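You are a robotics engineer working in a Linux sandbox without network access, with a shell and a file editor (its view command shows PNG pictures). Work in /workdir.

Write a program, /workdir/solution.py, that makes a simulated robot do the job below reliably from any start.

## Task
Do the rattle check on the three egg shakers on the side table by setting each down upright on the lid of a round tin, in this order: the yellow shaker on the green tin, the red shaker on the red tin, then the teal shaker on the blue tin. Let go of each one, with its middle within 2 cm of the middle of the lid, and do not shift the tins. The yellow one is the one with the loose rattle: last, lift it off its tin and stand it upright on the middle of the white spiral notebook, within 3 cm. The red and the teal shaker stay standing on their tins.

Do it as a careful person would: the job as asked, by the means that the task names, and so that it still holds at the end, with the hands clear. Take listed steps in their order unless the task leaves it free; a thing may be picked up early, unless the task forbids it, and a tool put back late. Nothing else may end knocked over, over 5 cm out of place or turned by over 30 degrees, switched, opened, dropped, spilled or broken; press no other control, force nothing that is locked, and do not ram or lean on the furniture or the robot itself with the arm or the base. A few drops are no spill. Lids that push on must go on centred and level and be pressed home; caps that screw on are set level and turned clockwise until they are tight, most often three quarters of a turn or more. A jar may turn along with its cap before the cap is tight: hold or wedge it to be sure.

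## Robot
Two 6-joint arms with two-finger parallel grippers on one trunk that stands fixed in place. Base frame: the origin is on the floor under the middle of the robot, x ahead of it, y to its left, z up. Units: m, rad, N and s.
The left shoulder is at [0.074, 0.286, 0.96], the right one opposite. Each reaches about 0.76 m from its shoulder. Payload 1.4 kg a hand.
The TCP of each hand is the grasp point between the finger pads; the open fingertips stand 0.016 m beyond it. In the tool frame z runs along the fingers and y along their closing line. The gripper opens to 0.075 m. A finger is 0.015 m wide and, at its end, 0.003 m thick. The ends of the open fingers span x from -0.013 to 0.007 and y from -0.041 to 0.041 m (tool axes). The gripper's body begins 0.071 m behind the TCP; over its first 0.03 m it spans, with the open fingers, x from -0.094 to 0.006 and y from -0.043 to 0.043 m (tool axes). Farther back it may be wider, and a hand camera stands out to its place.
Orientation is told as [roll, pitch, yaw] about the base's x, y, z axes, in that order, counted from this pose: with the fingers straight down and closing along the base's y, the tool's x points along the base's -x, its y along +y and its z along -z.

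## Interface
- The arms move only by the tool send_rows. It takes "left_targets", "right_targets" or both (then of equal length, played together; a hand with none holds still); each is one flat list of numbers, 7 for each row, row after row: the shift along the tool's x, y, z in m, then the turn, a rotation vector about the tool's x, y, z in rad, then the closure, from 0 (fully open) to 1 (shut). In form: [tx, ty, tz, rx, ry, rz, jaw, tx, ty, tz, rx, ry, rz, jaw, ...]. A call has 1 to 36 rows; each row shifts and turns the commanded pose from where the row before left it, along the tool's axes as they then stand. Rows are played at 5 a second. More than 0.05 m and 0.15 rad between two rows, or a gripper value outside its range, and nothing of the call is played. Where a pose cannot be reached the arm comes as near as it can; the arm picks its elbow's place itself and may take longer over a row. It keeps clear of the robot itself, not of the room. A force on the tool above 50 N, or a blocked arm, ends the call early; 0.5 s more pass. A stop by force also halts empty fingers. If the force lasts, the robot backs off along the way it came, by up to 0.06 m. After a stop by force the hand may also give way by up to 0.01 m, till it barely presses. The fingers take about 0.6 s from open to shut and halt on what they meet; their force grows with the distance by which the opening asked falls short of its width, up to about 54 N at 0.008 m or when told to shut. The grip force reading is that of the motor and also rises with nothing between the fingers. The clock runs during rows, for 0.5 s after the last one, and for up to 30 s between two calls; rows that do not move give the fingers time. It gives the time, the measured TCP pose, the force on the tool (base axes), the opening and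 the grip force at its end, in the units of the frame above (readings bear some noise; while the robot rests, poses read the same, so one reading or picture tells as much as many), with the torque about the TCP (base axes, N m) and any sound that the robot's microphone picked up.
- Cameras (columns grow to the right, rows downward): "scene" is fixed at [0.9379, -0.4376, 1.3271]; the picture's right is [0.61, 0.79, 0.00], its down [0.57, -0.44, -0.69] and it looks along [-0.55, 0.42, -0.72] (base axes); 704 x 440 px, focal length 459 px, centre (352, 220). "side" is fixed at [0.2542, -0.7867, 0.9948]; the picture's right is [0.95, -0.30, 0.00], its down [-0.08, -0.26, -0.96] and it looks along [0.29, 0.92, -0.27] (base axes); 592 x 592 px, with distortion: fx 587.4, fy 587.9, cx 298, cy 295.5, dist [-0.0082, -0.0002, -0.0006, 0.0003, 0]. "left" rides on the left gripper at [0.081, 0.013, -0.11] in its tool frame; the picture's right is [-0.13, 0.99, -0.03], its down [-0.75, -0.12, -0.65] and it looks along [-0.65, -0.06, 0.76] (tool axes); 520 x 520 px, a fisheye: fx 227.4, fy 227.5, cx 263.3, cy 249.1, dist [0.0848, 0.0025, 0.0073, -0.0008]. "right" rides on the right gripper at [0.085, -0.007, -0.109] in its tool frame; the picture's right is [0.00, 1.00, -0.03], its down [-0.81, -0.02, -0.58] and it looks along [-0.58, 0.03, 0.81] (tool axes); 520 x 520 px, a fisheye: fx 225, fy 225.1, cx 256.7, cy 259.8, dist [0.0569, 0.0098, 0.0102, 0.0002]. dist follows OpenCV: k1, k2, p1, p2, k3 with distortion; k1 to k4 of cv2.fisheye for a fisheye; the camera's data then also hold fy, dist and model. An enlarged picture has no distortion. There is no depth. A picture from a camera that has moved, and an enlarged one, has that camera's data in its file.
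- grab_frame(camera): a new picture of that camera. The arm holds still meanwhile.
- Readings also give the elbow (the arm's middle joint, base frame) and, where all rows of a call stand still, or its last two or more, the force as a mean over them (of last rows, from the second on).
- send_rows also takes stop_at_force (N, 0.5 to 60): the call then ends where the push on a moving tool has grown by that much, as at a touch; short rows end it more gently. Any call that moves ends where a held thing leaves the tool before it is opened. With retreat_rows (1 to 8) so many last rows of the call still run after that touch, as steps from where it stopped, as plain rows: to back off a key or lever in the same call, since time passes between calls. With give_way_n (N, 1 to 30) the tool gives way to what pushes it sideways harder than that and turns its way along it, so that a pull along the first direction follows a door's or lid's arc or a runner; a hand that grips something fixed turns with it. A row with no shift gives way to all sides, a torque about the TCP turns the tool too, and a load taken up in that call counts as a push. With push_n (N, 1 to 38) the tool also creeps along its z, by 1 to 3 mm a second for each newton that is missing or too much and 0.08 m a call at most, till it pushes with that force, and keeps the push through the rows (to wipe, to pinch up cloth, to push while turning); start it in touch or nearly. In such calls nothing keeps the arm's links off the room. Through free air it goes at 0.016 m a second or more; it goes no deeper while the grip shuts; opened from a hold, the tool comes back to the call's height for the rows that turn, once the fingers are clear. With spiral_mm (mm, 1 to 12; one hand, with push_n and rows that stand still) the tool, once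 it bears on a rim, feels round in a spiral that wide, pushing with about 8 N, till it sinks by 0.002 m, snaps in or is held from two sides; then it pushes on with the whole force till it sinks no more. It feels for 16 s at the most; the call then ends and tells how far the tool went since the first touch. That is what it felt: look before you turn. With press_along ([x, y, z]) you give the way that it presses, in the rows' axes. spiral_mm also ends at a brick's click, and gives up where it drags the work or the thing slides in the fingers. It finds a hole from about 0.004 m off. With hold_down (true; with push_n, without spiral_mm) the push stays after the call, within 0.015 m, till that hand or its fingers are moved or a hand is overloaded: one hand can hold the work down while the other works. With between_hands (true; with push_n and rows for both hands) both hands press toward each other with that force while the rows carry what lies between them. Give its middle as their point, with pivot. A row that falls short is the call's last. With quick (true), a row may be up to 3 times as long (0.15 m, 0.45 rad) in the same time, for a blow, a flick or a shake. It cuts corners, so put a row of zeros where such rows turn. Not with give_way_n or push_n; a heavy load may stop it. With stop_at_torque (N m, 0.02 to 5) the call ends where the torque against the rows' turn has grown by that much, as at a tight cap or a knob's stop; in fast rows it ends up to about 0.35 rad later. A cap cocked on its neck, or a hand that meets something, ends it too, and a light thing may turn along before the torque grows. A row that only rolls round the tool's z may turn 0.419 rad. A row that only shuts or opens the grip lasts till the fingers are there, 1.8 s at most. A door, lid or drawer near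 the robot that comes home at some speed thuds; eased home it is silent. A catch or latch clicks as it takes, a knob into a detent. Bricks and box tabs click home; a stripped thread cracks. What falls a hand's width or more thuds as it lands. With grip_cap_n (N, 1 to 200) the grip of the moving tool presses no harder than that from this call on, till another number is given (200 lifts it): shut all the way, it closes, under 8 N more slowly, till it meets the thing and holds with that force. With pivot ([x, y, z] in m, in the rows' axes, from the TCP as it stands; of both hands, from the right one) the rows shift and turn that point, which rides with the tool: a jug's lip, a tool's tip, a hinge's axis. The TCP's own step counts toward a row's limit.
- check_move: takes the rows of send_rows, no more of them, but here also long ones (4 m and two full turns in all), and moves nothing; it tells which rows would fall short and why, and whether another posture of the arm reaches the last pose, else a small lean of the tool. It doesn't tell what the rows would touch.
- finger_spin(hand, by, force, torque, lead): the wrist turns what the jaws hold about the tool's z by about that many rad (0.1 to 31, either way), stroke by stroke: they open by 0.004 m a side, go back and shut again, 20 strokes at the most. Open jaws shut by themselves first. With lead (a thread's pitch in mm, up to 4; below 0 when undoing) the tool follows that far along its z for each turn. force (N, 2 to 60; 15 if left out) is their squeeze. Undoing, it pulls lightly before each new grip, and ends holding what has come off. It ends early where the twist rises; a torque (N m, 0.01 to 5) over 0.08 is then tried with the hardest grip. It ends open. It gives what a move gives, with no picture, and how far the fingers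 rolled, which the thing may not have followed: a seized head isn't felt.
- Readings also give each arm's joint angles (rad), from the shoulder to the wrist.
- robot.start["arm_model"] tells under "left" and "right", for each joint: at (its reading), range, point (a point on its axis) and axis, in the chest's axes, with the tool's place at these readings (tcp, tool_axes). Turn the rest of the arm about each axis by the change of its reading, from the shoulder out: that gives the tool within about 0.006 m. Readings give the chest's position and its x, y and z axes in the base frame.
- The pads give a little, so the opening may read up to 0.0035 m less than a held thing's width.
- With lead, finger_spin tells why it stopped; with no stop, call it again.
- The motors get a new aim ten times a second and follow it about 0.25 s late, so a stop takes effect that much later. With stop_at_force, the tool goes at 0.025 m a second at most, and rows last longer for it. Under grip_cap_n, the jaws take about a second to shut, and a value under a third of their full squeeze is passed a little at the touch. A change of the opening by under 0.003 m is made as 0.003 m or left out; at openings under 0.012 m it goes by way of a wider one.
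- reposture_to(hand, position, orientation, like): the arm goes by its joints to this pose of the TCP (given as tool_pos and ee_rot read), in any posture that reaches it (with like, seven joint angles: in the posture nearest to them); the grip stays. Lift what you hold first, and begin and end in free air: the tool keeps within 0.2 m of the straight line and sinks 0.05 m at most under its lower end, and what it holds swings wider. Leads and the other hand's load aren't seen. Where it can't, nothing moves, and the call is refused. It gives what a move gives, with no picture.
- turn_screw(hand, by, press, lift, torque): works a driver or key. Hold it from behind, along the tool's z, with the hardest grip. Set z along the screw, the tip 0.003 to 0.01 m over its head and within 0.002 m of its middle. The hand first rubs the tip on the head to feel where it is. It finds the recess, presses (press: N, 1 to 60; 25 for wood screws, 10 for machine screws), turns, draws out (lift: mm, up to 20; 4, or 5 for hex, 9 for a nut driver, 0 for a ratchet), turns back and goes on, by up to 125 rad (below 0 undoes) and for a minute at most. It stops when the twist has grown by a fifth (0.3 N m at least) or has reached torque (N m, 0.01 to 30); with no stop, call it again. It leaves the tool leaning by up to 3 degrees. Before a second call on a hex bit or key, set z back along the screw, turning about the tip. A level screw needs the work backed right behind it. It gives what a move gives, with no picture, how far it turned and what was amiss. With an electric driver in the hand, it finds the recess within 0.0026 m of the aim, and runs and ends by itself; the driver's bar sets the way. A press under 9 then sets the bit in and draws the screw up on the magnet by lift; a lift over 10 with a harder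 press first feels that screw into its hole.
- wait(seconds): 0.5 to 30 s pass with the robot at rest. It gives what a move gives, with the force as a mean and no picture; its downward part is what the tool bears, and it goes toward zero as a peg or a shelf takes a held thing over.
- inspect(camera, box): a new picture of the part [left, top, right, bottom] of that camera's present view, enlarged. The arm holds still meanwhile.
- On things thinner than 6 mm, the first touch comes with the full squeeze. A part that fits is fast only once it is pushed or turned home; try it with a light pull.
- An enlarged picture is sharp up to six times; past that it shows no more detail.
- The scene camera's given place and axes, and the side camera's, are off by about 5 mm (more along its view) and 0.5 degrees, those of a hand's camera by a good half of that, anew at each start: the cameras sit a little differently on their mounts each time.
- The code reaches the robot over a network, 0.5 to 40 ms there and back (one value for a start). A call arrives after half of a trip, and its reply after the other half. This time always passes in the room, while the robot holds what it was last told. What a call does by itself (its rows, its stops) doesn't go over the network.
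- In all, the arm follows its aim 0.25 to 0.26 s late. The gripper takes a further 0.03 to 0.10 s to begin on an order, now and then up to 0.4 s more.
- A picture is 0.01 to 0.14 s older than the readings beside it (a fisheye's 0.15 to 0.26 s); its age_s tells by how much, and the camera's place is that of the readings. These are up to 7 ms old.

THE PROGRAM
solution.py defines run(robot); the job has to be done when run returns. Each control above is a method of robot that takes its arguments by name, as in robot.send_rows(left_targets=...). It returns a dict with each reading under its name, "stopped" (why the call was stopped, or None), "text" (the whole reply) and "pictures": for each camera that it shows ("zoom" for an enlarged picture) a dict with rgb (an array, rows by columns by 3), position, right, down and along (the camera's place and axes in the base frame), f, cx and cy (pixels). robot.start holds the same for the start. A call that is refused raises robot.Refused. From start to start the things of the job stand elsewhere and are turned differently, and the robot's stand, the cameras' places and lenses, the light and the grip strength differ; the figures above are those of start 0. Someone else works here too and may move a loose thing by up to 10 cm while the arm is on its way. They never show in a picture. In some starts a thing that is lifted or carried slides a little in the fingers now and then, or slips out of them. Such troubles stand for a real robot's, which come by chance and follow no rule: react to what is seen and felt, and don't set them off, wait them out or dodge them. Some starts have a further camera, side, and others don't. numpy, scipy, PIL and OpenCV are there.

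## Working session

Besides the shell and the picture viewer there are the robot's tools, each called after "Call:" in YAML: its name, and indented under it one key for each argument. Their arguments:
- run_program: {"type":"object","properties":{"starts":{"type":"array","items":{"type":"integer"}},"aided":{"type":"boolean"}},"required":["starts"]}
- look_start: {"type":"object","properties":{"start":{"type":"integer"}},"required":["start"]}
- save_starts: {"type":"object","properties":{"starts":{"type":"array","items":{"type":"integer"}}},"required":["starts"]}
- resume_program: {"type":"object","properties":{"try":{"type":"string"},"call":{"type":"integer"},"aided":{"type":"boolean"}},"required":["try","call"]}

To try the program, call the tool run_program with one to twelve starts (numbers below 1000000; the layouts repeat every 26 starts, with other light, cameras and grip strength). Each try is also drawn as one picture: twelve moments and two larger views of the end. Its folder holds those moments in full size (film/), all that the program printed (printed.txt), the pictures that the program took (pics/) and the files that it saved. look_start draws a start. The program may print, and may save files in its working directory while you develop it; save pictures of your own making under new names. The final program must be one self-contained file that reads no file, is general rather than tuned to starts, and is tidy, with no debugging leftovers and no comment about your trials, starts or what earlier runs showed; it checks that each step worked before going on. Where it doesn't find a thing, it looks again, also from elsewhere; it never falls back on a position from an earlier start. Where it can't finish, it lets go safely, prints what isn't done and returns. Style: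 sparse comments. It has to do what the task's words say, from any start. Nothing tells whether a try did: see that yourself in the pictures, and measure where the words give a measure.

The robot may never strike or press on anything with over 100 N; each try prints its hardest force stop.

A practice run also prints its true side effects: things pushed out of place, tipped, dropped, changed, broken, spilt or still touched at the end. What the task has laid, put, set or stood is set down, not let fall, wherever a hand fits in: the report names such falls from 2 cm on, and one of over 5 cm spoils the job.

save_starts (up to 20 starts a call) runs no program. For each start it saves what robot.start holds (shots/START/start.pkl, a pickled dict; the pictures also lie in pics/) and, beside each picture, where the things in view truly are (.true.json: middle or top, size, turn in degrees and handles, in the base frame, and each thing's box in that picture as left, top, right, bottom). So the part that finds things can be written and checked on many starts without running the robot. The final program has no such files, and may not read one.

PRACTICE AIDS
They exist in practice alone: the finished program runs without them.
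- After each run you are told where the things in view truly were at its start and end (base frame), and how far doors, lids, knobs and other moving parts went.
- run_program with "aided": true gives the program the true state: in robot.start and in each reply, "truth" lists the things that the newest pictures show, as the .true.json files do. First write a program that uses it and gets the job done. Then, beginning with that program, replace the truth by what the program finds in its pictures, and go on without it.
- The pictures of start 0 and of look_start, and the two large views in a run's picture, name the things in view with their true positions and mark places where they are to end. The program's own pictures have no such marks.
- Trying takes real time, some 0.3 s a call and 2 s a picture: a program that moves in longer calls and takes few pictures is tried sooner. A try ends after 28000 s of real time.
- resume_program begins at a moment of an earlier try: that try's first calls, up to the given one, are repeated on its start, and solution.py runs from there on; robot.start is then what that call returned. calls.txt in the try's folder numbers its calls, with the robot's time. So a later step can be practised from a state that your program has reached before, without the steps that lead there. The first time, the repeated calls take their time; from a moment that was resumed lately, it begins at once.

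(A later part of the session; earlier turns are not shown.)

```bash
cd /workdir && cat src/b_vision.py
```

```text
# Shapes at scale 1, as (radius, height) rings about a shaker's middle and a lid's top.
EGG_RADIUS, EGG_HEIGHT = 0.022, 0.056
TIN_RADIUS, TIN_HEIGHT = 0.030, 0.022
BOOK_SIZE = np.array([0.163, 0.228, 0.012])
EGG_RINGS = [(0.0111, -0.028), (0.019, -0.02), (0.022, -0.0061), (0.0192, 0.0114), (0.0111, 0.0237), (0.0005, 0.028)]
LID_RINGS = [(0.0295, -0.009), (0.0295, -0.001), (0.0287, 0.0)]
PRINTED_RING = 0.0244
HUES = {"red": (-25, 14), "yellow": (33, 68), "green": (80, 155), "teal": (158, 205), "blue": (203, 260)}
EGGS = ["yellow shaker", "red shaker", "teal shaker"]
TINS = ["green tin", "red tin", "blue tin"]
BOOK, TABLE = "notebook", "table"
SIDES, FIXED_CAMERAS = ("left", "right"), ("scene", "side")
NEAREST = 0.06

Sighting = namedtuple("Sighting", "trust view ray angle")


def frame_about(axis, hint):
    """Rows: a first direction square to hint, a second one toward hint, and axis."""
    first = np.cross(hint, axis)
    if np.linalg.norm(first) < 1e-4:
        first = np.cross(np.eye(3)[np.argmin(np.abs(axis))], axis)
    first = unit(first)
    return np.stack([first, np.cross(axis, first), axis], -2)


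def ring_points(rings, axis, count=32):
    angle = np.linspace(0, 2 * np.pi, count, endpoint=False)
    points = [np.c_[r * np.cos(angle), r * np.sin(angle), np.full(count, z)] for r, z in rings]
    return np.concatenate(points) @ frame_about(axis, axis)


def egg_extent(cosine):
    """How far a shaker reaches from its middle in a direction that has this cosine to its axis."""
    sine = np.sqrt(np.maximum(1 - cosine**2, 0))
    return np.max([r * sine + z * cosine for r, z in EGG_RINGS], 0)


def hue_sat_val(rgb):
    flat = np.ascontiguousarray(rgb, np.float32).reshape(-1, 1, 3)
    hue, sat, val = np.moveaxis(cv2.cvtColor(flat, cv2.COLOR_RGB2HSV).reshape(rgb.shape), -1, 0)
    return (hue + 60) % 360 - 60, sat, val


def colour_match(rgb, colour, wood_hue):
    """0 to 1 for each pixel. Red and yellow are told from the wood by the wood's own hue."""
    hue, sat, val = hue_sat_val(rgb)
    low, high = HUES[colour]
    if colour == "red":
        low, high, soft, least = -45, wood_hue - 9, 5, 0.50
    elif colour == "yellow":
        low, high, soft, least = wood_hue + 8, 74, 5, 0.52
    else:
        low, high, soft, least = low - 10, high + 5, 12, 0.24
    inside = np.clip(0.5 + np.minimum(hue - low, high - hue) / soft, 0, 1)
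    return inside * np.clip(0.5 + (sat - least) / 0.12, 0, 1) * np.clip((sat * val - 5) / 6, 0, 1)


class View:
    """One picture with its lens. Points are in the camera's own axes."""

    def __init__(self, picture, source=None):
        self.source = source
        self.tool = self.mount = self.jacobian = None
        self.rgb = cv2.GaussianBlur(np.asarray(picture["rgb"], np.float32), (0, 0), 0.7)
        self.size = np.array(self.rgb.shape[1::-1])
        self.position = np.array(picture["position"], float)
        axes = np.array([picture["right"], picture["down"], picture["along"]], float).T
        self.axes = Rotation.from_matrix(axes).as_matrix()
        self.f = np.array([picture["f"], picture.get("fy", picture["f"])], float)
        self.centre = np.array([picture["cx"], picture["cy"]]) - 0.5
        self.fisheye = picture.get("model") == "fisheye"
        self.dist = np.r_[picture.get("dist", []), np.zeros(5)][:5]

    def bend(self, angle):
        return angle * np.polyval(np.r_[self.dist[3::-1], 1], angle**2)

    def pixels(self, points):
        flat, depth = points[..., :2], points[..., 2:]
        if self.fisheye:
            off = np.linalg.norm(flat, axis=-1, keepdims=True) + 1e-12
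            return flat / off * self.bend(np.arctan2(off, depth)) * self.f + self.centre
        flat = flat / np.maximum(depth, 1e-3)
        return flat * self.stretch(flat) * self.f + self.centre

    def stretch(self, flat):
        square = np.minimum(np.sum(flat**2, -1, keepdims=True), 1.5)
        return np.polyval([self.dist[4], self.dist[1], self.dist[0], 1], square)

    def rays(self, pixels):
        seen = (np.asarray(pixels, float) - self.centre) / self.f
        if self.fisheye:
            off = np.linalg.norm(seen, axis=-1, keepdims=True) + 1e-12
            table = np.linspace(0, 1.7, 200)
            angle = np.interp(off, self.bend(table), table)
            return np.concatenate([seen / off * np.sin(angle), np.cos(angle)], -1)
        flat = seen
        for _ in range(4):
            flat = seen / self.stretch(flat)
        return unit(np.concatenate([flat, np.ones_like(flat[..., :1])], -1))

    def shows(self, points, border=2):
        pixels = self.pixels(points)
        inside = np.all((pixels > border) & (pixels < self.size - 1 - border), -1)
        return inside & (unit(points)[..., 2] > 0.42)

    def sample(self, points):
        pixels = np.clip(self.pixels(points), -10, 5000).astype(np.float32)
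        grid = pixels.reshape(len(pixels), -1, 2)
        return cv2.remap(self.rgb, grid, None, cv2.INTER_LINEAR).reshape(points.shape)


def wood_hue_in(rgb, fallback=23.0):
    hue, sat, val = hue_sat_val(rgb)
    wood = (hue > 10) & (hue < 37) & (sat > 0.55) & (val > 25)
    if wood.mean() < 0.02:
        return fallback
    order = np.argsort(hue[wood])
    weight = np.cumsum(((sat * val)[wood] ** 2)[order])
    return float(hue[wood][order][np.searchsorted(weight, weight[-1] / 2)])


def blob_seeds(view, name):
    """Rough places, at scale 1, of the blobs that have the thing's colour."""
    radius = EGG_RADIUS if name in EGGS else TIN_RADIUS
    colour = name.split()[0]
    smooth = cv2.GaussianBlur(view.rgb, (0, 0), 1.0)
    wood_hue = wood_hue_in(smooth[::3, ::3])
    seeds = []
    for shift in {"red": (-3, 1), "yellow": (2, 7)}.get(colour, (0,)):
        mask = (colour_match(smooth, colour, wood_hue + shift) > 0.6).astype(np.uint8)
        mask = cv2.morphologyEx(mask, cv2.MORPH_CLOSE, np.ones((3, 3) if name in EGGS else (5, 5)))
        mask = cv2.morphologyEx(mask, cv2.MORPH_OPEN, np.ones((3, 3)))
        blobs = cv2.findContours(mask, cv2.RETR_EXTERNAL, cv2.CHAIN_APPROX_NONE)[0]
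        for blob in sorted(blobs, key=cv2.contourArea, reverse=True)[:12]:
            area = cv2.contourArea(blob)
            if area < 50 or area < 0.6 * cv2.contourArea(cv2.convexHull(blob)):
                continue
            rim = view.rays(cv2.convexHull(blob)[:, 0])
            frame = frame_about(unit(rim.mean(0)), UP)
            flat = rim @ frame.T
            middle, size = cv2.minEnclosingCircle((1000 * flat[:, :2] / flat[:, 2:]).astype(np.float32))
            size *= 0.00085 if name in EGGS else 0.00103
            found = [(unit(np.r_[middle, 1000] @ frame), size)]
            if name in EGGS:
                x, y, w, h = cv2.boundingRect(blob)
                filled = cv2.drawContours(np.zeros((h + 2, w + 2), np.uint8), [blob], 0, 1, -1, offset=(1 - x, 1 - y))
                _, width, _, (u, v) = cv2.minMaxLoc(cv2.distanceTransform(filled, cv2.DIST_L2, 5))
                here, beside = view.rays([[x + u - 1, y + v - 1], [x + u - 1 + width, y + v - 1]])
                found.append((here, 1.03 * np.linalg.norm(here - beside)))
            for ray, size in found:
                seed = ray * radius / size
                if NEAREST < radius / size < 2.6 and not any(alike(seed, s, 0.3 * radius, 0.12) for s in seeds):
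                    seeds.append(seed)
    return seeds


def alike(a, b, across, deeper):
    far_a, far_b = np.linalg.norm(a), np.linalg.norm(b)
    return np.linalg.norm(a / far_a - b / far_b) * far_a < across and abs(np.log(far_a / far_b)) < deeper


def outward_normals(loop):
    normals = unit(np.roll(loop, -1, 0) - np.roll(loop, 1, 0) + 1e-12)[:, ::-1] * [1, -1]
    return normals * np.sign(np.sum(normals * loop))


def strongest(response, offsets, scope):
    """Offset and height of each row's peak; a peak out of scope has no height."""
    peak = np.argmax(response * np.exp(-0.5 * (offsets / (1.5 * scope)) ** 2), 1)
    return offsets[peak], response[np.arange(len(peak)), peak] * (np.abs(offsets[peak]) < scope)


def robust_fit(design, miss, trust, grain):
    """Least squares that shun outliers. Gives the solution, the normal matrix and how well each edge fits."""
    change = np.zeros(3)
    for width in (2.0, 1.2, 0.8, 0.6, 0.6):
        error = (miss - design @ change) / grain
        weighted = design.T * trust / (1 + (error / width) ** 2) ** 2
        normal = weighted @ design + 0.05 * np.eye(3)
        change = np.linalg.solve(normal, weighted @ miss)
    return change, normal, trust * np.exp(-0.5 * (error / 0.9) ** 2)


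class Outline:
    """A thing's outline in a view: fitted to the colours first, then to the edges."""

    COUNT = 56

    def __init__(self, view, name, place, up, axis=None):
        self.view, self.name, self.colour = view, name, name.split()[0]
        self.place, self.up, self.axis = np.array(place, float), up, up if axis is None else axis
        self.radius = EGG_RADIUS if name in EGGS else TIN_RADIUS
        self.body = ring_points(EGG_RINGS if name in EGGS else LID_RINGS, self.axis)
        self.ring = self.support = self.purity = self.match = 0.0
        self.right_colour = False
        self.trace()
        around = view.sample(self.lift(self.points[:, None] * np.linspace(1.5, 3, 6)[:, None]))
        self.wood_hue = wood_hue_in(around, None) or wood_hue_in(view.rgb[::6, ::6])
        if self.colour == "red":  # its shadow is reddish too
            own_hue = np.median(hue_sat_val(view.sample(self.lift(0.4 * self.points)))[0])
            self.wood_hue = np.clip(own_hue + 17, self.wood_hue - 8, self.wood_hue)
        self.close_up = view.fisheye and self.far < 0.225
        self.elevation = -up @ self.frame[2]
        if self.close_up:
            self.search(0.025, 16)
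        if self.close_up or (self.search(0.0625) > 0.2 and self.search(0.0225) > 0.25):
            for _ in range(3):
                self.fit_edges()
            self.judge_inside()

    def trace(self):
        self.far = np.linalg.norm(self.place)
        self.frame = frame_about(self.place / self.far, self.axis)
        flat = self.flatten(self.body)
        hull = flat[cv2.convexHull((flat * 1000).astype(np.float32), returnPoints=False)[:, 0]]
        hull = np.r_[hull, hull[:1]]
        length = np.r_[0, np.cumsum(np.linalg.norm(np.diff(hull, axis=0), axis=1))]
        at = np.linspace(0, length[-1], self.COUNT, endpoint=False)
        self.points = np.c_[np.interp(at, length, hull[:, 0]), np.interp(at, length, hull[:, 1])]
        self.normals = outward_normals(self.points)
        self.design = np.c_[self.normals, np.sum(self.normals * self.points, 1) / self.radius]
        ends = self.view.pixels(self.lift(np.array([[0, 0], [0.001, 0], [0, 0.001]])))
        self.pixel = 0.001 / max(np.linalg.norm(ends[1:] - ends[0], axis=1).mean(), 1e-3)

    def flatten(self, body):
        points = (self.place + body) @ self.frame.T
        return points[:, :2] / np.maximum(points[:, 2:], 0.01) * self.far

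    def lift(self, flat):
        return self.place + flat @ self.frame[:2]

    def across(self, offsets):
        points = self.lift(self.points[:, None] + offsets[:, None] * self.normals[:, None])
        return self.view.sample(points), self.view.shows(points)

    def shift(self, change):
        self.place = self.lift(change[:2]) / (1 + change[2] / self.radius)
        self.trace()

    def sharpness(self, offsets):
        """Near the hand a shaker lies in shadow, and its rim shows by sharpness more than by colour."""
        along = self.normals[:, None, ::-1] * [1, -1] * self.pixel
        flat = self.points[:, None] + offsets[:, None] * self.normals[:, None]
        steps = [flat + out * self.pixel * self.normals[:, None] for out in (-3.8, -1.8, -1, 1, 1.8, 3.8)]
        rgb = np.mean([[self.view.sample(self.lift(at + k * along)) for k in (-1.7, 0, 1.7)] for at in steps], 1)
        before, here, after = np.sqrt(rgb[1::2] + 10) - np.sqrt(rgb[::2] + 10)
        peak = np.linalg.norm(here, axis=2) + 1e-6
        return peak - np.clip(np.maximum(np.sum(before * here, 2), np.sum(after * here, 2)) / peak, 0, peak)

    def search(self, fineness, reach=8):
        step = fineness * self.radius
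        band = int(np.clip(round(max(0.14 * self.radius, 2 * self.pixel) / step), 2, 14))
        span = int(1.5 * reach) + 8
        rgb, seen = self.across(np.arange(-span - band, span + band + 1) * step)
        own = colour_match(rgb, self.colour, self.wood_hue)
        if self.close_up:
            own += 0.5 * (1 - own) * np.clip((36 - rgb.max(2)) / 16, 0, 1)
        if self.name in TINS and self.elevation < 0.4:
            own[self.normals[:, 1] > 0.6] = 0  # seen so flat, a lid mirrors the room
        total = np.cumsum(own, 1) / band
        drop = 2 * total[:, band:-band] - total[:, :-2 * band] - total[:, 2 * band:]
        proof = drop = np.maximum(drop, -0.2) * seen[:, 2 * band:]
        moves = np.mgrid[-reach:reach + 1, -reach:reach + 1, -5:6].reshape(3, -1).T
        if self.close_up:
            sharp = self.sharpness((np.arange(-span, span + 1) + 0.5) * step)
            proof = cv2.dilate(drop, np.ones((1, 5)), anchor=(4, 0)) - 2 / (1 + (sharp / 0.22) ** 1.5)
        index = np.clip(np.floor(moves @ self.design.T).astype(int) + span, 0, 2 * span)
        score = proof[np.arange(self.COUNT), index].mean(1) - self.close_up * 0.008 * moves[:, 2] ** 2
        if self.close_up and self.name in TINS:
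            design, ridge = self.printed_ring((np.arange(-span - 2, span + 3) + 0.5) * step, 2)
            score += 1.5 * np.clip(ridge / 0.08, 0, 1)[np.arange(self.COUNT), np.floor(moves @ design.T).astype(int) + span].mean(1)
        best = np.argmax(score)
        self.shift(moves[best] * step)
        self.match = drop[np.arange(self.COUNT), index[best]].mean()
        return self.match

    def rim_edges(self, offsets, scope):
        if self.close_up:
            miss, strength = strongest(self.sharpness(offsets), offsets, scope)
            return self.design, miss, np.clip(strength / 0.16 - 0.6, 0, 1)
        rgb, seen = self.across(offsets)
        inner = self.across(-scope * np.array([0.8, 1.2, 1.7, 2.1]))[0]
        own = colour_match(inner, self.colour, self.wood_hue).max(1)
        contrast = rgb[:, -4:].mean(1) - rgb[:, 2:6].mean(1) + 1e-6
        if self.name in TINS:
            paint = np.percentile(inner.reshape(-1, 3), 35, axis=0)
            white = unit(1.6 * paint.max() * np.array([1, 0.93, 0.82]) - paint + 1e-6)
            contrast -= np.outer(contrast @ white, white) * (0.85 if self.radius < 25 * self.pixel else 0)
        slope = np.sum((rgb[:, 4:] - rgb[:, :-4]) * unit(contrast)[:, None], 2)
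        miss, strength = strongest(slope, offsets[2:-2], scope)
        return self.design, miss, np.clip(strength / 4 - 0.3, 0, 1) * (own > 0.4) * seen.all(1)

    def printed_ring(self, offsets, flank):
        """How much paler than its flanks each offset from the lid's printed ring is."""
        flat = self.flatten(ring_points([(PRINTED_RING, 0)], self.axis, self.COUNT))
        normals = outward_normals(flat)
        points = self.lift(flat[:, None] + offsets[:, None] * normals[:, None])
        rgb = self.view.sample(points)
        pale = rgb.min(-1) / (np.median(rgb.max(-1)) + 5)
        ridge = pale[:, flank:-flank] - np.maximum(pale[:, 2 * flank:], pale[:, :-2 * flank])
        shown = self.view.shows(points).all(1, keepdims=True) & (self.elevation * self.radius > 3 * self.pixel)
        return np.c_[normals, np.sum(normals * flat, 1) / self.radius], ridge * shown

    def ring_edges(self, offsets, scope):
        design, ridge = self.printed_ring(offsets, 5)
        miss, strength = strongest(ridge, offsets[5:-5], scope)
        return design, miss, np.clip(strength / 0.03 - 0.4, 0, 1)

    def edges(self):
        grain = max(self.pixel, 0.02 * self.radius)
        scope = max(2.2 * grain, 0.09 * self.radius)
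        offsets = np.arange(-scope - 1.5 * grain, scope + 1.6 * grain, grain / 3)
        parts = [self.rim_edges(offsets, scope)]
        if self.name in TINS:
            parts.append(self.ring_edges(offsets, scope))
        return (*map(np.concatenate, zip(*parts)), grain)

    def fit_edges(self, strictness=1):
        design, miss, trust, grain = self.edges()
        change, normal, fits = robust_fit(design, miss, trust, grain / strictness)
        self.support, self.ring = fits[:self.COUNT].mean(), fits[self.COUNT:].sum() / self.COUNT
        spread = np.linalg.inv(normal) * (1.2 * grain) ** 2
        self.spread = spread + np.diag([0.0004, 0.0004, 0.007 * self.radius + 0.25 * self.pixel]) ** 2
        self.shift(change)

    def along(self, axis):
        """A shaker's outline fitted anew, turned about its bulk to lie along axis."""
        other = copy(self)
        other.axis, other.body = axis, ring_points(EGG_RINGS, axis)
        other.place = self.place + 0.0015 * (axis - self.axis)
        other.trace()
        for strictness in (1, 1, 1.4):
            other.fit_edges(strictness)
        return other

    def axis_fits(self, axes):
        rough = max(map(self.along, axes[::5]), key=lambda o: o.support)
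        return np.array([rough.along(axis).support for axis in axes])

    def judge_inside(self):
        middle = self.points.mean(0)
        points = self.lift(middle + (self.points - middle)[:, None] * np.sqrt(np.linspace(0.02, 0.75, 14))[:, None])
        rgb = self.view.sample(points)
        self.purity = colour_match(rgb, self.colour, self.wood_hue).mean()
        hue, sat, _ = hue_sat_val(rgb)
        low, high = HUES[self.colour]
        vivid = np.percentile(sat, 70) > {"red": 0.6, "yellow": 0.62, "teal": 0.42}.get(self.colour, 0.28)
        self.right_colour = vivid and low < np.median(hue[sat >= np.median(sat)]) < high
        if self.name == "red shaker":
            lid = Outline(self.view, "red tin", self.place * TIN_RADIUS / EGG_RADIUS, self.up)
            self.ring = lid.ring if alike(lid.place, self.place, 0.014, 0.6) else 0.0

    @property
    def merit(self):
        return self.support + self.match + (self.ring if self.name in TINS else 0)

    @property
    def clear(self):
        """Good enough to say by itself that the thing is there."""
        if self.name in TINS:
            return self.right_colour and self.support > 0.5 and self.match > 0.5 and self.ring > 0.5
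        good = self.merit > 1.15 if self.close_up else self.merit > 1.32 and self.support > 0.66
        return good and self.likely and self.right_colour and self.match > 0.55 and self.purity > 0.75

    @property
    def likely(self):
        """Good enough where the thing is expected anyway."""
        if self.name in TINS and self.close_up:
            return self.elevation > 0.15 and self.support + self.match / 2 + self.ring / 4 > 0.62 and self.purity > 0.25
        if self.name in TINS:
            return self.elevation > 0.35 and self.support > 0.35 and self.match > 0.38 and self.purity > 0.4
        if self.close_up:
            return self.ring < 0.5 and self.support + self.match / 2 > 0.58
        return self.ring < 0.5 and self.right_colour and self.support > 0.5 and self.match > 0.42 and self.purity > 0.75


FINGER_EDGE = np.array([[-0.035, 0.0387, -0.021], [-0.008, 0.0381, 0.017], [0.0073, 0.0394, 0.017],
                        [0.006, 0.046, -0.0115], [0.006, 0.0573, -0.039]])


def seat_camera(view, place, axes):
    """The hand camera's place in the tool, corrected so that the open fingers' edges fit."""
    points, ahead = [], []
    for edge in (FINGER_EDGE, FINGER_EDGE * [1, -1, 1]):
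        for a, b, count in zip(edge, edge[1:], (9, 4, 8, 9)):
            points.append(a + np.outer((np.arange(count) + 0.5) / count, b - a))
            ahead.append(points[-1] + 0.001 * unit(b - a))
    points, ahead = np.concatenate(points), np.concatenate(ahead)
    normals = unit(view.pixels((ahead - place) @ axes) - view.pixels((points - place) @ axes))[:, ::-1] * [1, -1]
    shade = np.log(view.rgb + 15)
    for step in (0.0015, 0.0003):
        places = place + step * np.mgrid[-6:7, -6:7, -6:7].reshape(3, -1).T
        pixels = view.pixels((points - places[:, None]) @ axes)
        one, other = (cv2.remap(shade, (pixels + n).astype(np.float32), None, cv2.INTER_LINEAR)
                      for n in (normals, -normals))
        place = places[np.argmax(np.sqrt(np.linalg.norm(one - other, axis=2) + 0.02).mean(1))]
    return place


class TopView:
    """A picture redrawn from above on a level plane."""

    def __init__(self, view, camera, middle, half, cell):
        self.eye, axes = camera
        self.cell, self.corner, self.height = cell, middle[:2] - half, middle[2]
        steps = np.arange(-half, half, cell)
        self.xy = middle[:2] + np.stack(np.meshgrid(steps, steps), -1)
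        points = (np.dstack([self.xy, np.full(self.xy.shape[:2], middle[2])]) - self.eye) @ axes
        self.rgb, self.seen = view.sample(points), view.shows(points)

    def at(self, layer, xy):
        column, row = np.moveaxis(np.clip(np.rint((xy - self.corner) / self.cell), 0, len(layer) - 1).astype(int), -1, 0)
        return layer[row, column]

    def wood(self):
        hue, sat, val = hue_sat_val(cv2.GaussianBlur(self.rgb, (0, 0), 1))
        return self.seen & (np.abs(hue - wood_hue_in(self.rgb)) < 9) & (sat > 0.56) & (val > 14)


def fit_book(top, size, reach):
    """Score, middle and turn of the written page within reach of the top view's middle."""
    plain = cv2.medianBlur(top.rgb.astype(np.uint8), 7).astype(np.float32)
    _, sat, val = hue_sat_val(plain)
    paper = np.clip((0.52 - sat) / 0.1, 0, 1) * np.clip((val - 30) / 20, 0, 1) * top.seen
    grey = top.rgb.mean(2)
    ink = (grey < 0.8 * cv2.morphologyEx(grey, cv2.MORPH_CLOSE, np.ones((7, 7)))) * cv2.erode(paper, np.ones((3, 3)))
    shade, wood = np.log(plain + 10), top.wood()
    window = (int(0.7 * size[0] / top.cell),) * 2
    inside = np.clip(cv2.blur(ink, window) / 0.08, 0, 1) * cv2.blur(paper - 3.0 * wood, window)

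    along = np.linspace(-0.85, 0.85, 9)
    normals = np.repeat([[1.0, 0], [0, 1], [-1, 0], [0, -1]], len(along), 0)
    border = (normals + normals[:, ::-1] * np.tile(along, 4)[:, None]) * size[:2] / 2

    def best(middles, angles, band):
        results = []
        for angle in angles:
            spin = turn([0, 0, angle])[:2, :2]
            edge, out = middles[:, None] + border @ spin.T, normals @ spin.T
            flank = np.maximum(np.sum((top.eye[:2] - edge) * out, 2), 0) * size[2] / (top.eye[2] - top.height)
            inner, deeper, outer = edge - band * out, edge - (band + 0.012) * out, edge + (band + flank[..., None]) * out
            step = np.linalg.norm(top.at(shade, inner) - top.at(shade, outer), axis=2)
            step -= np.linalg.norm(top.at(shade, inner) - top.at(shade, deeper), axis=2)
            proof = np.clip(step / 0.5, 0, 1) * top.at(paper, inner) - top.at(wood, inner)
            proof = np.where(top.at(top.seen, outer) & top.at(top.seen, deeper), proof, 0.25).mean(1)
            score = proof * np.clip(top.at(wood, outer).mean(1) / 0.12, 0.3, 1)
            near_best = score > score.max() - 0.004
            results.append((score.max(), middles[near_best & (distance(middles, middles[np.argmax(score)]) < 0.012)].mean(0), angle))
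        return max(results, key=lambda result: result[0])

    hopeful = (inside > 0.35) & (distance(top.xy, top.xy.mean((0, 1))) < reach)
    middles = top.xy[::3, ::3][hopeful[::3, ::3]]
    if not len(middles):
        return 0.0, None, None
    _, middle, angle = best(middles, np.radians(np.arange(0, 180, 4)), 0.008)
    fine = middle + 0.002 * np.mgrid[-5:6, -5:6].reshape(2, -1).T
    return best(fine, angle + np.radians(np.arange(-4, 5)), 0.005)
```

```bash
cd /workdir && cat src/e_plan.py; cat tmp/ed.py; cat tmp/chk.py; cat tmp/dbg.py
```

```text
Grip = namedtuple("Grip", "middle axis")
Goal = namedtuple("Goal", "support spot axis")
Stand = namedtuple("Stand", "cost index pose offset")
Move = namedtuple("Move", "hand grip pick place goal")
Stage = namedtuple("Stage", "cost first middle axis")
HOPELESS, DETOUR = 30.0, 8.0
APPROACH = 0.09
# Where on the pads a shaker's widest ring may sit, and at what cost: the fingertips give more reach and room.
PAD_SPOTS = np.array([[-0.001, 0, 0.006, 0], [0.0025, 0, 0.0095, 1.3]])
# Where room or reach is short, a shaker may be set on the rim of its foot, and a little before its spot.
LEEWAY = sorted(((lean / 4.6) ** 2 + cost, np.radians(lean), short) for lean in range(-12, 13, 3)
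                for short, cost in ((0, 0), (0.004, 0.25), (0.008, 1), (0.011, 2), (0.014, 3.5), (0.017, 12)))


def shortfall(value, wanted):
    return np.maximum(1 - value / wanted, 0)


class Planner:
    """Chooses the arm, the grip, the poses and the ways, clear of the things, the wall and the robot."""

    def __init__(self, world, hands):
        self.world, self.hands = world, hands
        self.visited = np.concatenate([np.c_[hand.balls_now()[:, :2], hand.radii] for hand in hands])
        self.bounds = self.wall = None
        self.ground, self.failed_picks, self.bumps = [], [], 0

    def bound_room(self):
        """There is room inside the hull of the table's top, the things and the robot as it started.

        Its side that runs along the table's edge is taken for the wall.
        """
        world = self.world
        things = [np.append(world.place(name)[:2], 0.01 if name in EGGS else 0.04) for name in world.known]
        self.ground += [thing[:2] for thing in things]
        chest = [[x, y, 0.02] for x in (-0.04, 0.16) for y in (-0.43, 0.43)]
        discs = np.array([*self.visited, *things, *chest])
        rims = discs[:, None, :2] + discs[:, None, 2:] * ring_points([(1, 0)], UP, 12)[:, :2]
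        self.bounds = ConvexHull(np.r_[rims.reshape(-1, 2), world.wood]).equations
        along = np.sum(world.wood @ self.bounds[:, :2].T + self.bounds[:, 2] > -0.02, 0)
        self.wall = along >= max(along.max(), 180)

    def gaps(self, balls, skip=()):
        """How far each point is from the table, the things on it and the robot's chest."""
        world, height = self.world, balls[..., 2]
        chest = np.abs(balls - [0.06, 0, 0]) - [0.11, 0.44, 0.865]
        gap = np.minimum(height - world.table, np.linalg.norm(np.maximum(chest, 0), axis=-1) - 0.01)
        for name in world.known - set(skip):
            place = world.place(name)
            aside, above, rounding = distance(balls, place), height - place[2], 0
            if name == BOOK:
                aside, above = world.book_gap(balls) - 0.005, above - 0.003
            elif name in TINS:
                aside = aside - TIN_RADIUS * world.tin_scale
            elif world.upright(name):
                above, rounding = above - 0.007, EGG_RADIUS * world.egg_scale
            else:
                rounding = EGG_HEIGHT / 2 * world.egg_scale
            outside = np.hypot(np.maximum(aside, 0), np.maximum(above, 0))
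            gap = np.minimum(gap, outside + np.minimum(np.maximum(aside, above), 0) - rounding)
        return gap

    def costs(self, hand, tcp, axes, skip=()):
        arm = hand.posture(tcp, axes)
        cost = np.full(len(tcp), np.inf)
        able = (arm["spare_reach"] > SPARE_REACH / 2) & (arm["spare_angle"] > 0.04)
        if able.any():
            balls = hand.balls(tcp[able], axes[able])
            gap = self.gaps(balls, skip) - hand.radii
            fingers, rest = gap[:, :2 * len(FINGER_BALLS)].min(1), gap[:, 2 * len(FINGER_BALLS):].min(1)
            beyond = (balls[..., :2] @ self.bounds[:, :2].T + hand.radii[:, None]).max(1) + self.bounds[:, 2]
            in_wall = beyond[:, self.wall].max(1, initial=-1) + 0.005 * min(self.bumps, 3)
            sight = tcp[able, None] + np.outer(np.linspace(0.3, 0.8, 4), hand.mount[0]) @ axes[able].transpose(0, 2, 1)
            cost[able] = (3 * np.minimum(shortfall(self.gaps(sight, skip).min(1), 0.015), 1) ** 2
                          + 8 * shortfall(rest, 0.035) ** 3 + 80 * shortfall(rest, 0.008) ** 2
                          + 3 * shortfall(fingers, 0.01) ** 2 + 30 * shortfall(fingers, 0.003) ** 2
                          + (np.maximum(beyond.max(1) + 0.015, 0) / 0.016) ** 3 + 22 * np.clip(in_wall / 0.008, 0, 1) ** 2
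                          + 2 * shortfall(arm["spare_reach"][able], 0.016) ** 2
                          + 2 * shortfall(arm["spare_angle"][able], 0.25) ** 2
                          + 0.25 * arm["joints"][able, 5] ** 2 + 0.8 * (arm["joints"][able, 4] - np.pi / 2) ** 2)
        return cost

    def grips(self):
        """All the ways to hold a shaker, and what each costs."""
        ways = [(tilt, 0) for tilt in (*range(-48, 62, 2), *range(72, 310, 12))]
        ways += [(tilt, slant) for tilt in range(0, 360, 30) for slant in (-80, -55, -30, 30, 55, 80)]
        tilt, slant = np.radians(ways * len(PAD_SPOTS)).T
        axis = np.c_[-np.sin(tilt) * np.cos(slant), np.sin(slant), -np.cos(tilt) * np.cos(slant)]
        ring = np.repeat(PAD_SPOTS, len(ways), 0)
        middle = ring[:, :3] - max(EGG_RINGS)[1] * self.world.egg_scale * axis * [1, 0, 1]
        return Grip(middle, axis), ring[:, 3] + np.minimum(2 * (tilt - 0.55) ** 2, 1) + 3 * (slant != 0)

    @staticmethod
    def turns_about(grips, axis):
        """The tool's attitudes, fingers down and about level, with a held shaker along axis; and each one's grip."""
        spins = turn(np.outer(np.radians(np.arange(0, 360, 5)), axis)) @ frame_about(axis, UP).T
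        axes = spins @ frame_about(grips.axis, [0, 1, 0])[:, None]
        fit = (axes[..., 2, 2] < -0.4) & (np.abs(axes[..., 2, 1]) < 0.35)
        return axes[fit], np.nonzero(fit)[0]

    def picks(self, hand, grips, egg, stages):
        """For each grip: the least cost of holding the shaker so, the stage to take it from, and the pose."""
        least, picks = np.full(len(grips.axis), np.inf), {}
        for stage in stages:
            axes, index = self.turns_about(grips, stage.axis)
            tcp = stage.middle - turned(axes, grips.middle[index])
            cost = self.costs(hand, tcp, axes, [egg]) + 8 * axes[:, 2, 1] ** 2
            for failed in self.failed_picks:
                cost += 7 * ((distance(tcp, failed[0]) < 0.015) & (np.sum(axes * failed[1], (1, 2)) > 2.85))
            above = hand.posture(tcp + APPROACH * UP, axes)
            for i in np.flatnonzero((cost < HOPELESS) & (above["spare_reach"] > 0) & (above["spare_angle"] > 0.02)):
                if stage.cost + cost[i] < least[index[i]]:
                    least[index[i]], picks[index[i]] = stage.cost + cost[i], (stage, (tcp[i], axes[i]))
        return least, picks

    def spot(self, goal):
        if goal.spot is None:
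            return self.world.place(goal.support)
        return np.append(goal.spot, self.world.level(goal.support))

    def middle(self, goal):
        return self.spot(goal) + UP * self.world.egg_scale * egg_rise(goal.axis)

    def place(self, hand, grips, egg, goal, before):
        """The best grip and pose for leaving the shaker at goal, given each grip's cost so far; or None."""
        middle = self.middle(goal)
        out = unit((middle - hand.kinematics.base) * [1, 1, 0])
        level, index = self.turns_about(grips, goal.axis)
        best = Stand(before.min() + HOPELESS, None, None, None)
        for extra, lean, short in LEEWAY if goal.axis[2] > 0.9 else LEEWAY[:1]:
            worth = before[index] + extra < best.cost
            level, index = level[worth], index[worth]
            if not worth.any():
                break
            axes = level @ turn([0, lean, 0])
            swing = (turned(axes, grips.axis[index]) - goal.axis) * EGG_HEIGHT / 2
            tcp = middle + swing - short * out - turned(axes, grips.middle[index])
            lift = np.maximum(self.world.level(goal.support) + TIP_ROOM - fingertip_level(tcp, axes), 0)
            tcp[:, 2] += lift
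            cost = before[index] + extra + (lift / 0.002) ** 2 + self.costs(hand, tcp, axes, [egg])
            cost += 8 * axes[:, 2, 1] ** 2
            i = np.argmin(cost)
            if cost[i] < best.cost:
                best = Stand(cost[i], index[i], (tcp[i], axes[i]), -short * out)
            if not extra:
                arm = hand.posture(tcp, axes)
                hopeful = (arm["spare_reach"] > -0.04) & (arm["spare_angle"] > -0.2)
                level, index = level[hopeful], index[hopeful]
        return best if best.pose else None

    def advance(self, egg, stages, goals):
        """The cheapest way to each goal that one more move from one of the stages can reach."""
        grips, grip_costs = self.grips()
        reached = {}
        for hand in self.hands:
            before, picks = self.picks(hand, grips, egg, stages)
            for number, goal in enumerate(goals):
                stand = self.place(hand, grips, egg, goal, before + grip_costs + DETOUR)
                if stand and (number not in reached or stand.cost < reached[number].cost):
                    stage, pick = picks[stand.index]
                    move = Move(hand, Grip(*(part[stand.index] for part in grips)), pick, stand.pose, goal)
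                    reached[number] = Stage(stand.cost, stage.first or move, self.middle(goal), goal.axis)
        return list(reached.values())

    def free_spots(self, egg):
        """Roomy places on the bare table among the things, the nearer ones first."""
        world, hull = self.world, ConvexHull(self.ground)
        low, high = hull.min_bound - 0.01, hull.max_bound
        spots = np.mgrid[low[0]:high[0]:0.01, low[1]:high[1]:0.01].reshape(2, -1).T
        spots = spots[(spots @ hull.equations[:, :2].T + hull.equations[:, 2]).max(1) < 0.01]
        room = np.min([world.book_gap(spots) + 0.01 if name == BOOK else distance(spots, world.place(name)) - 0.03
                       for name in world.known - {egg}], 0)
        far = np.min([distance(spots, hand.kinematics.base) for hand in self.hands], 0)
        chosen = []
        for i in np.argsort(far - 4 * np.minimum(room, 0.07)):
            if room[i] > 0.04 and all(distance(spots[i], spot) > 0.07 for spot in chosen):
                chosen.append(spots[i])
        return chosen[:3]

    def plan(self, egg, goal):
        """The next move toward goal, or None. It may end on a free spot, to turn, stand up or regrip the shaker."""
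        self.bound_room()
        spots, upright = self.free_spots(egg), self.world.upright(egg)
        standing = [Goal(TABLE, spot, UP) for spot in spots]
        lying = [Goal(TABLE, spot, axis) for spot in spots for axis in directions([LYING], range(0, 360, 30))]
        stages = [Stage(0.0, None, self.world.place(egg), self.world.axis[egg])]
        ends = self.advance(egg, stages, [goal]) if upright else []
        for turns in range(1 if upright else 3):
            if any(end.cost < DETOUR * (2 if upright else 3 + turns) for end in ends):
                break
            stages = self.advance(egg, stages, lying) if turns else stages
            ends += self.advance(egg, self.advance(egg, stages, standing), [goal])
        note("   plans", [round(end.cost - DETOUR, 1) for end in ends])  #dbg
        return min(ends, key=lambda end: end.cost).first if ends else None

    def hover(self, hand, pose, egg):
        """The least height over pose at which the hand has room to err and its camera looks down on the spot."""
        heights = np.array([0.018, 0.03, 0.045, 0.06, 0.075])
        tcp, axes = pose[0] + np.outer(heights, UP), np.tile(pose[1], (len(heights), 1, 1))
        gap = (self.gaps(hand.balls(tcp, axes), [egg]) - hand.radii).min(1)
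        good = (gap > 0.018) & (heights + (pose[1] @ hand.mount[0])[2] > 0.022)
        return heights[np.argmax(good)] if good.any() else heights[-1]

    def route(self, hand, goal, skip=(), grip=None):
        """Poses that lead up, across and down to goal. A held shaker is kept as low as is safe."""
        start = hand.pose
        aside = frame_about(UP, goal[0] - start[0])[0]
        (halfway,), (half_turned,) = between(start, goal, [0.5])
        out = halfway - hand.kinematics.base
        attitudes = [(0, half_turned), (1, attitude(np.arctan2(out[1], out[0]), 0.5))]
        best = np.inf, None
        for height in self.world.table + np.array([0.05, 0.062, 0.075, 0.09, 0.11, 0.135, 0.16, 0.2, 0.26, 0.32, 0.38]):
            for (cost, via), bow in product(attitudes, (0, 0.03, -0.03, 0.06, -0.06, 0.1, -0.1)):
                straight = not cost and not bow
                way = [(np.append(tcp[:2], max(tcp[2], height)), axes)
                       for tcp, axes in (start, (halfway + bow * aside, via), goal)] + [goal]
                cost += 8 * abs(bow) + (25 if grip else 3) * (height - self.world.table)
                if cost >= best[0]:
                    continue
                legs = [between(a, b, np.linspace(0, 1, 10)) for a, b in zip(way, way[1:3])]
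                tcp, axes = map(np.concatenate, zip(*legs))
                gap = (self.gaps(hand.balls(tcp, axes), skip) - hand.radii).min()
                if grip:
                    lower_half = tcp + axes @ grip.middle - 0.007 * UP
                    gap = min(gap, self.gaps(lower_half, skip).min() - EGG_RADIUS * self.world.egg_scale + 0.008)
                costs = np.minimum(self.costs(hand, tcp, axes, skip), 80)
                cost += costs.mean() + 0.3 * (costs.max() - costs[0]) + 25 * shortfall(gap, 0.026) ** 2
                if cost < best[0]:
                    best = cost, [way[0], way[2], goal] if straight else way
        note("   route", round(best[0], 1), best[1] and [(w[0] - [0, 0, self.world.table]).round(3) for w in best[1]])  #dbg
        return best[1] if best[0] < HOPELESS else None

    def parking(self, idle, worker, poses):
        """A pose in which the idle arm leaves room for the worker's poses, or None if it is best where it is."""
        legs = [between(a, b, np.linspace(0, 1, 4)) for a, b in zip([worker.pose] + poses, poses)]
        tcp, axes = map(np.concatenate, zip(*legs))
        swept = np.r_[worker.balls(tcp, axes), worker.balls(tcp[3:] + 0.12 * UP, axes[3:])]
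        tree = cKDTree(swept.reshape(-1, 3))

        def room(balls):
            return (tree.query(balls)[0] - idle.radii).min(-1) - 0.045

        if room(idle.balls_now()) > 0.05:
            return None
        heading, out, height = np.mgrid[-1.6:1.6:0.1, 0.24:0.37:0.04, 0:0.09:0.04].reshape(3, -1)
        tcp = idle.kinematics.base + np.c_[out * np.cos(heading), out * np.sin(heading), height - 0.04]
        axes = attitude(heading, 0.15)
        balls = idle.balls(tcp, axes)
        cost = self.costs(idle, tcp, axes) + 30 * shortfall(room(balls), 0.1) ** 2
        cost += 10 * shortfall((self.gaps(balls) - idle.radii).min(1), 0.06) ** 2
        best = np.argmin(cost + 4 * np.linalg.norm(tcp - idle.pose[0], axis=1))
        return tcp[best], axes[best]
import re
def sub(f,a,b,n=1):
    s=open(f).read();assert s.count(a)>=1,(f,a);assert n!=1 or s.count(a)==1,(f,a,s.count(a));open(f,'w').write(s.replace(a,b))
def cut(f,a,b,new):
    s=open(f).read();i=s.index(a);j=s.index(b,i);open(f,'w').write(s[:i]+new+s[j:])
A,B,C,D,E,F=['/workdir/src/'+n for n in 'a_kin.py b_vision.py c_world.py d_hand.py e_plan.py f_job.py'.split()]
"""Summary of aided runs from the recorded truth."""
import sys,glob,re,pickle,numpy as np,collections
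for d in sorted(sum([glob.glob('/workdir/runs/'+a+'*') for a in sys.argv[1:]],[]),key=lambda d:(d[:17],int(d.split('start')[1]))):
    t=open(d+'/notes.txt').read()
    held=[l for l in t.split('\n') if 'est-true' in l]
    tilt=[int(re.search(r' tilt (\d+)',l)[1]) for l in held]
    sb=collections.Counter(l[:70] for l in t.split('\n') if 'SETBACK' in l or '!!' in l)
    print(d[14:],re.search(r'END.*',t)[0][4:],'done',t.count('DONE'),'maxtilt',max(tilt or [0]),dict(sb))

import pickle,time
np.set_printoptions(precision=4,suppress=True,linewidth=250)
NOTES=[];REC={}
def note(*a): NOTES.append(' '.join(map(str,a)))
class Recorder:
    def __init__(s,robot):
        s.robot=robot;s.start=dict(robot.start);s.Refused=robot.Refused;s.calls=[];REC['r']=s;s.truth=robot.start.get('truth');s.time=0;s.t0=time.process_time()
        if NOSIDE and int(abs(s.start['pictures']['scene']['position'][0])*1e4+.5)%2: s.start['pictures']={k:v for k,v in s.start['pictures'].items() if k!='side'};note('no side camera')
    def __getattr__(s,name):
        def call(**kw):
            r=s.tamper(name,kw) or getattr(s.robot,name)(**kw);s.calls.append((name,kw,r));s.time=r.get('time',s.time)
            if r.get('pictures'): s.truth=r.get('truth')
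            for k in r:
                if 'sound' in k or 'heard' in k: note('   !! sound',k,r[k])
            return r
        return call
    def tamper(s,name,kw):
        key=[k for k in kw if k.endswith('_targets')]
        if not DROP or not key or len(kw)>1: return
        rows=np.reshape(kw[key[0]],(-1,7))
        if rows[0,6]<1 or np.linalg.norm(rows[:,:3],axis=1).sum()<0.09: return
        rng=REC.setdefault('rng',np.random.default_rng(DROP+int(abs(s.start['pictures']['scene']['position'][1])*1e4)))
        REC.setdefault('due',rng.integers(4));REC['due']-=1
        if REC['due']!=-1: return
        n=rng.integers(3,len(rows)-1);rows=rows[:n+1].copy();rows[-1,6]=0.15
        s.robot.send_rows(**{key[0]:[float(x) for x in rows.ravel()]})
        r=dict(s.robot.send_rows(**{key[0]:[0,0,0,0,0,0,1]*4}));r['stopped']='test drop';return r
    def close(s):
        note('END time',s.time,'calls',len(s.calls),'cpu %.0f'%(time.process_time()-s.t0))
        open('notes.txt','w').write('\n'.join(NOTES)+'\n');pickle.dump((s.start,s.calls),open('rec.pkl','wb'))
def report(job,tag,egg=None):
    w=job.world;r=REC['r'];o=f'  [{len(r.calls)} t{r.time}] {tag} '+','.join(n[0]+n.split()[-1][0]+('' if n==BOOK or w.seen[n].clear else '?') for n in w.seen)
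    h=job.hand
    if h: o+=f' z{(h.pose[0][2]-w.table)*1000:.0f} off {((h.pose[0]-h.read[0])*1000).round(0)}'
    T=[t for t in r.truth or [] if 'size' in t]
    tins=[t for t in T if t['name'].endswith(' tin')];eggs=[t for t in T if t['name']=='egg shaker']
    if tins: o+=f" dh{(w.table-tins[0]['foot_top_z'][0])*1000:.1f} sc {w.egg_scale:.3f} {w.tin_scale:.3f}"
    if eggs and h:
        t=min(eggs,key=lambda t:np.linalg.norm(t['centre']-(w.place(egg) if egg else h.pose[0])));o+=f" | egg {t['centre']} tilt {t['tilt']}"
        if egg: o+=f" est tilt {np.degrees(np.arccos(w.axis[egg][2])):.0f} on {w.rests_on[egg]} err {((w.place(egg)-t['centre'])*1000).round(1)}"
        if tins: o+=f" up {(t['centre'][2]-t['size'][2]/2-tins[0]['foot_top_z'][0])*1000:.1f}"
        if w.held: o+=f" est-true {((h.pose[0]+h.pose[1]@job.grip.middle-t['centre'])*1000).round(1)} esttilt {np.degrees(np.arccos(min(1,(h.pose[1]@job.grip.axis)[2]))):.0f}"
    note(o)
NOSIDE=True
DROP=0
```

```bash
cd /workdir && ls runs | tail -30; ls runs/023_start127; cat tmp/sinks.py; python3 tmp/sinks.py 023 2>&1 | head -70
```

```text
020_start52
020_start60
020_start67
020_start70
020_start74
020_start75
022_start100
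022_start101
022_start114
022_start130
022_start41
022_start45
022_start48
022_start49
022_start74
022_start86
022_start88
022_start93
023_start114
023_start119
023_start127
023_start36
023_start41
023_start53
023_start54
023_start55
023_start56
023_start57
023_start59
023_start93
calls.txt
film.png
notes.txt
printed.txt
solution.py
import sys,glob,re,numpy as np
ends=[]
for d in sorted(sum([glob.glob('/workdir/runs/'+a+'*') for a in sys.argv[1:]],[])):
    cur=[];o=[]
    for l in open(d+'/notes.txt'):
        m=re.search(r'sink gap (\S+) sunk (\S+)',l)
        if m: cur.append((float(m[1]),float(m[2])))
        elif cur:
            o.append('%.1f:'%cur[0][0]+','.join('%.1f'%c[1] for c in cur));ends.append(cur[-2][0] if len(cur)>1 else cur[-1][0]-cur[-1][1]);cur=[]
    print(d[14:],'  '.join(o))
print(np.percentile(ends,[0,5,25,50,75,95,100]))
023_start114 0.5:0.4,0.3  1.7:0.6,0.7  4.1:-0.1,3.2,0.3  2.4:1.7,0.3
023_start119 2.2:1.1,1.1  0.3:0.3,0.1  5.0:2.1,3.4,0.1  1.0:-0.1,0.4
023_start127 3.0:1.2,1.9,0.4  4.3:3.6,0.3,0.2  -0.7:0.1,0.4  0.5:-0.3,0.4  2.3:0.7,0.8,0.1
023_start36 2.9:1.6,1.1,0.2  3.9:2.0,2.5,-0.5  2.6:1.6,0.7,0.1  0.7:0.1,0.3
023_start41 1.6:-1.0,2.5  3.0:0.6,2.3,0.2  4.0:3.8,0.3,-0.1  1.2:0.9,0.3
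023_start53 3.4:1.2,2.1,0.4  2.9:1.7,1.4,0.1  3.0:-0.3,3.6,0.3  3.7:2.7,1.6,0.3
023_start54 2.2:-0.2,1.4,1.4  1.3:0.4,1.0  1.4:1.0,0.5  2.9:1.9,1.2,0.0
023_start55 2.4:0.7,1.9  2.2:0.9,1.4  1.1:0.8,0.3  3.2:2.2,0.1,0.1
023_start56 2.8:1.4,1.6,0.3  2.7:2.0,0.0,0.3  2.3:0.1,3.1,0.0  2.4:-0.4,1.8,0.8
023_start57 1.4:1.0,0.4  2.7:0.4,2.4  -0.1:-0.7,1.3  4.3:2.1,1.7,0.0
023_start59 1.9:0.2,0.8,0.9  4.2:0.9,2.8,0.0  1.6:1.2,0.1  3.1:0.6,2.2,0.3
023_start93 4.5:1.2,1.0,2.1  2.4:-0.3,2.3,0.2  2.8:2.4,0.6,0.5  3.1:2.5,0.1,0.1
[-0.7   0.24  1.    1.6   2.4   3.3   4.2 ]
```

```bash
cd /workdir && cat tmp/shift.py; cat tmp/offs.py; grep -n -B3 -A25 "red shaker red tin" runs/023_start127/notes.txt | cut -c1-220 | sed -n 1,10p
```

```text
"""When do the tins move?"""
import sys,glob,re,pickle,numpy as np
np.set_printoptions(precision=1,suppress=True,linewidth=250)
for d in sorted(sum([glob.glob('/workdir/runs/'+a+'*') for a in sys.argv[1:]],[]),key=lambda d:(d[:17],int(d.split('start')[1]))):
    s,c=pickle.load(open(d+'/rec.pkl','rb'))
    L=open(d+'/notes.txt').read().split('\n')
    last={t['name']:(0,np.array(t['centre'])) for t in s['truth'] if t['name'].endswith(' tin')}
    for i,(n,kw,r) in enumerate(c,1):
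        for t in r.get('truth') or []:
            if t['name'].endswith(' tin') and r.get('pictures'):
                p=np.array(t['centre'])
                if t['name'] in last and np.linalg.norm(p-last[t['name']][1])>0.0019:
                    k=[j for j,l in enumerate(L) if l.startswith(f'  [{i} ')]
                    ctx=[l.strip()[:14] for l in L[k[0]-3:k[0]+2] if not l.startswith('  [')] if k else None
                    print(d[14:],t['name'],last[t['name']][0],i,(p-last[t['name']][1])*1000,ctx)
                last[t['name']]=i,p
"""planned offset, estimated and true offset of each set-down on a tin"""
import sys,glob,re,pickle,numpy as np
sys.path.insert(0,'/workdir')
rows=[]
for d in sorted(sum([glob.glob('/workdir/runs/'+a+'*') for a in sys.argv[1:]],[])):
    s,c=pickle.load(open(d+'/rec.pkl','rb'))
    L=open(d+'/notes.txt').read().split('\n')
    for j,l in enumerate(L):
        if l.startswith('PLAN'): plan=l;cost=L[j-1]
        m=re.search(r'down \[(.*)\] offset \[(.*)\]',l)
        if m and ' tin ' in plan:
            lack,off=[np.array(x.split(),float) for x in m.groups()]
            k=[int(re.match(r'  \[(\d+) ',x)[1]) for x in L[j:] if x.startswith('  [')]
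            if len(k)<2: continue
            name={'green':'flux tin','red':'tip cleaner tin','blue':'fader grease tin'}[plan.split()[3]]
            for i in range(k[1]-1,len(c)):
                T=[t for t in c[i][2].get('truth') or [] if 'size' in t]
                tin=[t for t in T if t['name']==name];eggs=[t for t in T if t['name']=='egg shaker']
                if tin and eggs and c[i][2].get('pictures'):
                    e=min(np.linalg.norm((np.array(t['centre'])-tin[0]['centre'])[:2]) for t in eggs);break
            side=re.search('left|right',plan)[0]
            elbow=[r for n,kw,r in c[:k[0]] if n=='send_rows'][-1][side+'_joint angles'][3]
            rows.append((e*1000,f"{d[14:]:12} {plan.split()[1]:6} {side:5} planned {np.linalg.norm(off):4.0f} est {np.linalg.norm(lack[:2]):4.1f} true {e*1000:4.1f} elbow {elbow:.2f} {plan[plan.index(' tilt'):]} {cost.strip()}"))
for e,l in sorted(rows,reverse=True)[:30]: print(l)
print(len(rows),np.percentile([r[0] for r in rows],[50,75,90,100]))
36-  [27 t31.7] look gt?,ys,ts,bt,rt z150 off [4. 1. 7.] dh2.1 sc 1.025 1.032 | egg [0.643, -0.104, 0.663] tilt 0 up 22.0
37-DONE ('yellow shaker', 'green tin')
38-   plans [np.float64(9.9), np.float64(18.0)]
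39:PLAN red shaker red tin None [0. 0. 1.] right tilt 50 place tilt 56 [-2.3  0.   5.5]
40-   route 0.2 [array([ 0.647, -0.102,  0.15 ]), array([ 0.692, -0.319,  0.12 ]), array([ 0.692, -0.319,  0.12 ])]
41-  [29 t36.0] look rs,rt z126 off [ 4.  3. 10.] dh1.1 sc 1.028 1.033 | egg [0.69, -0.323, 0.641] tilt 0 up 0.0
42-   take lack [74.2 -5.8 59.9] deg [-0.   0.3 -0.2]
43-  [31 t37.8] look rs z96 off [ 4.  3. 10.] dh1.2 sc 1.028 1.033 | egg [0.69, -0.323, 0.641] tilt 0 up 0.0
44-   take lack [50.  -0.4 42.5] deg [-0.3 -0.1  0.1]
45-  [33 t39.7] look rs z67 off [ 4.  3. 10.] dh0.8 sc 1.029 1.034 | egg [0.69, -0.323, 0.641] tilt 0 up 0.0
```

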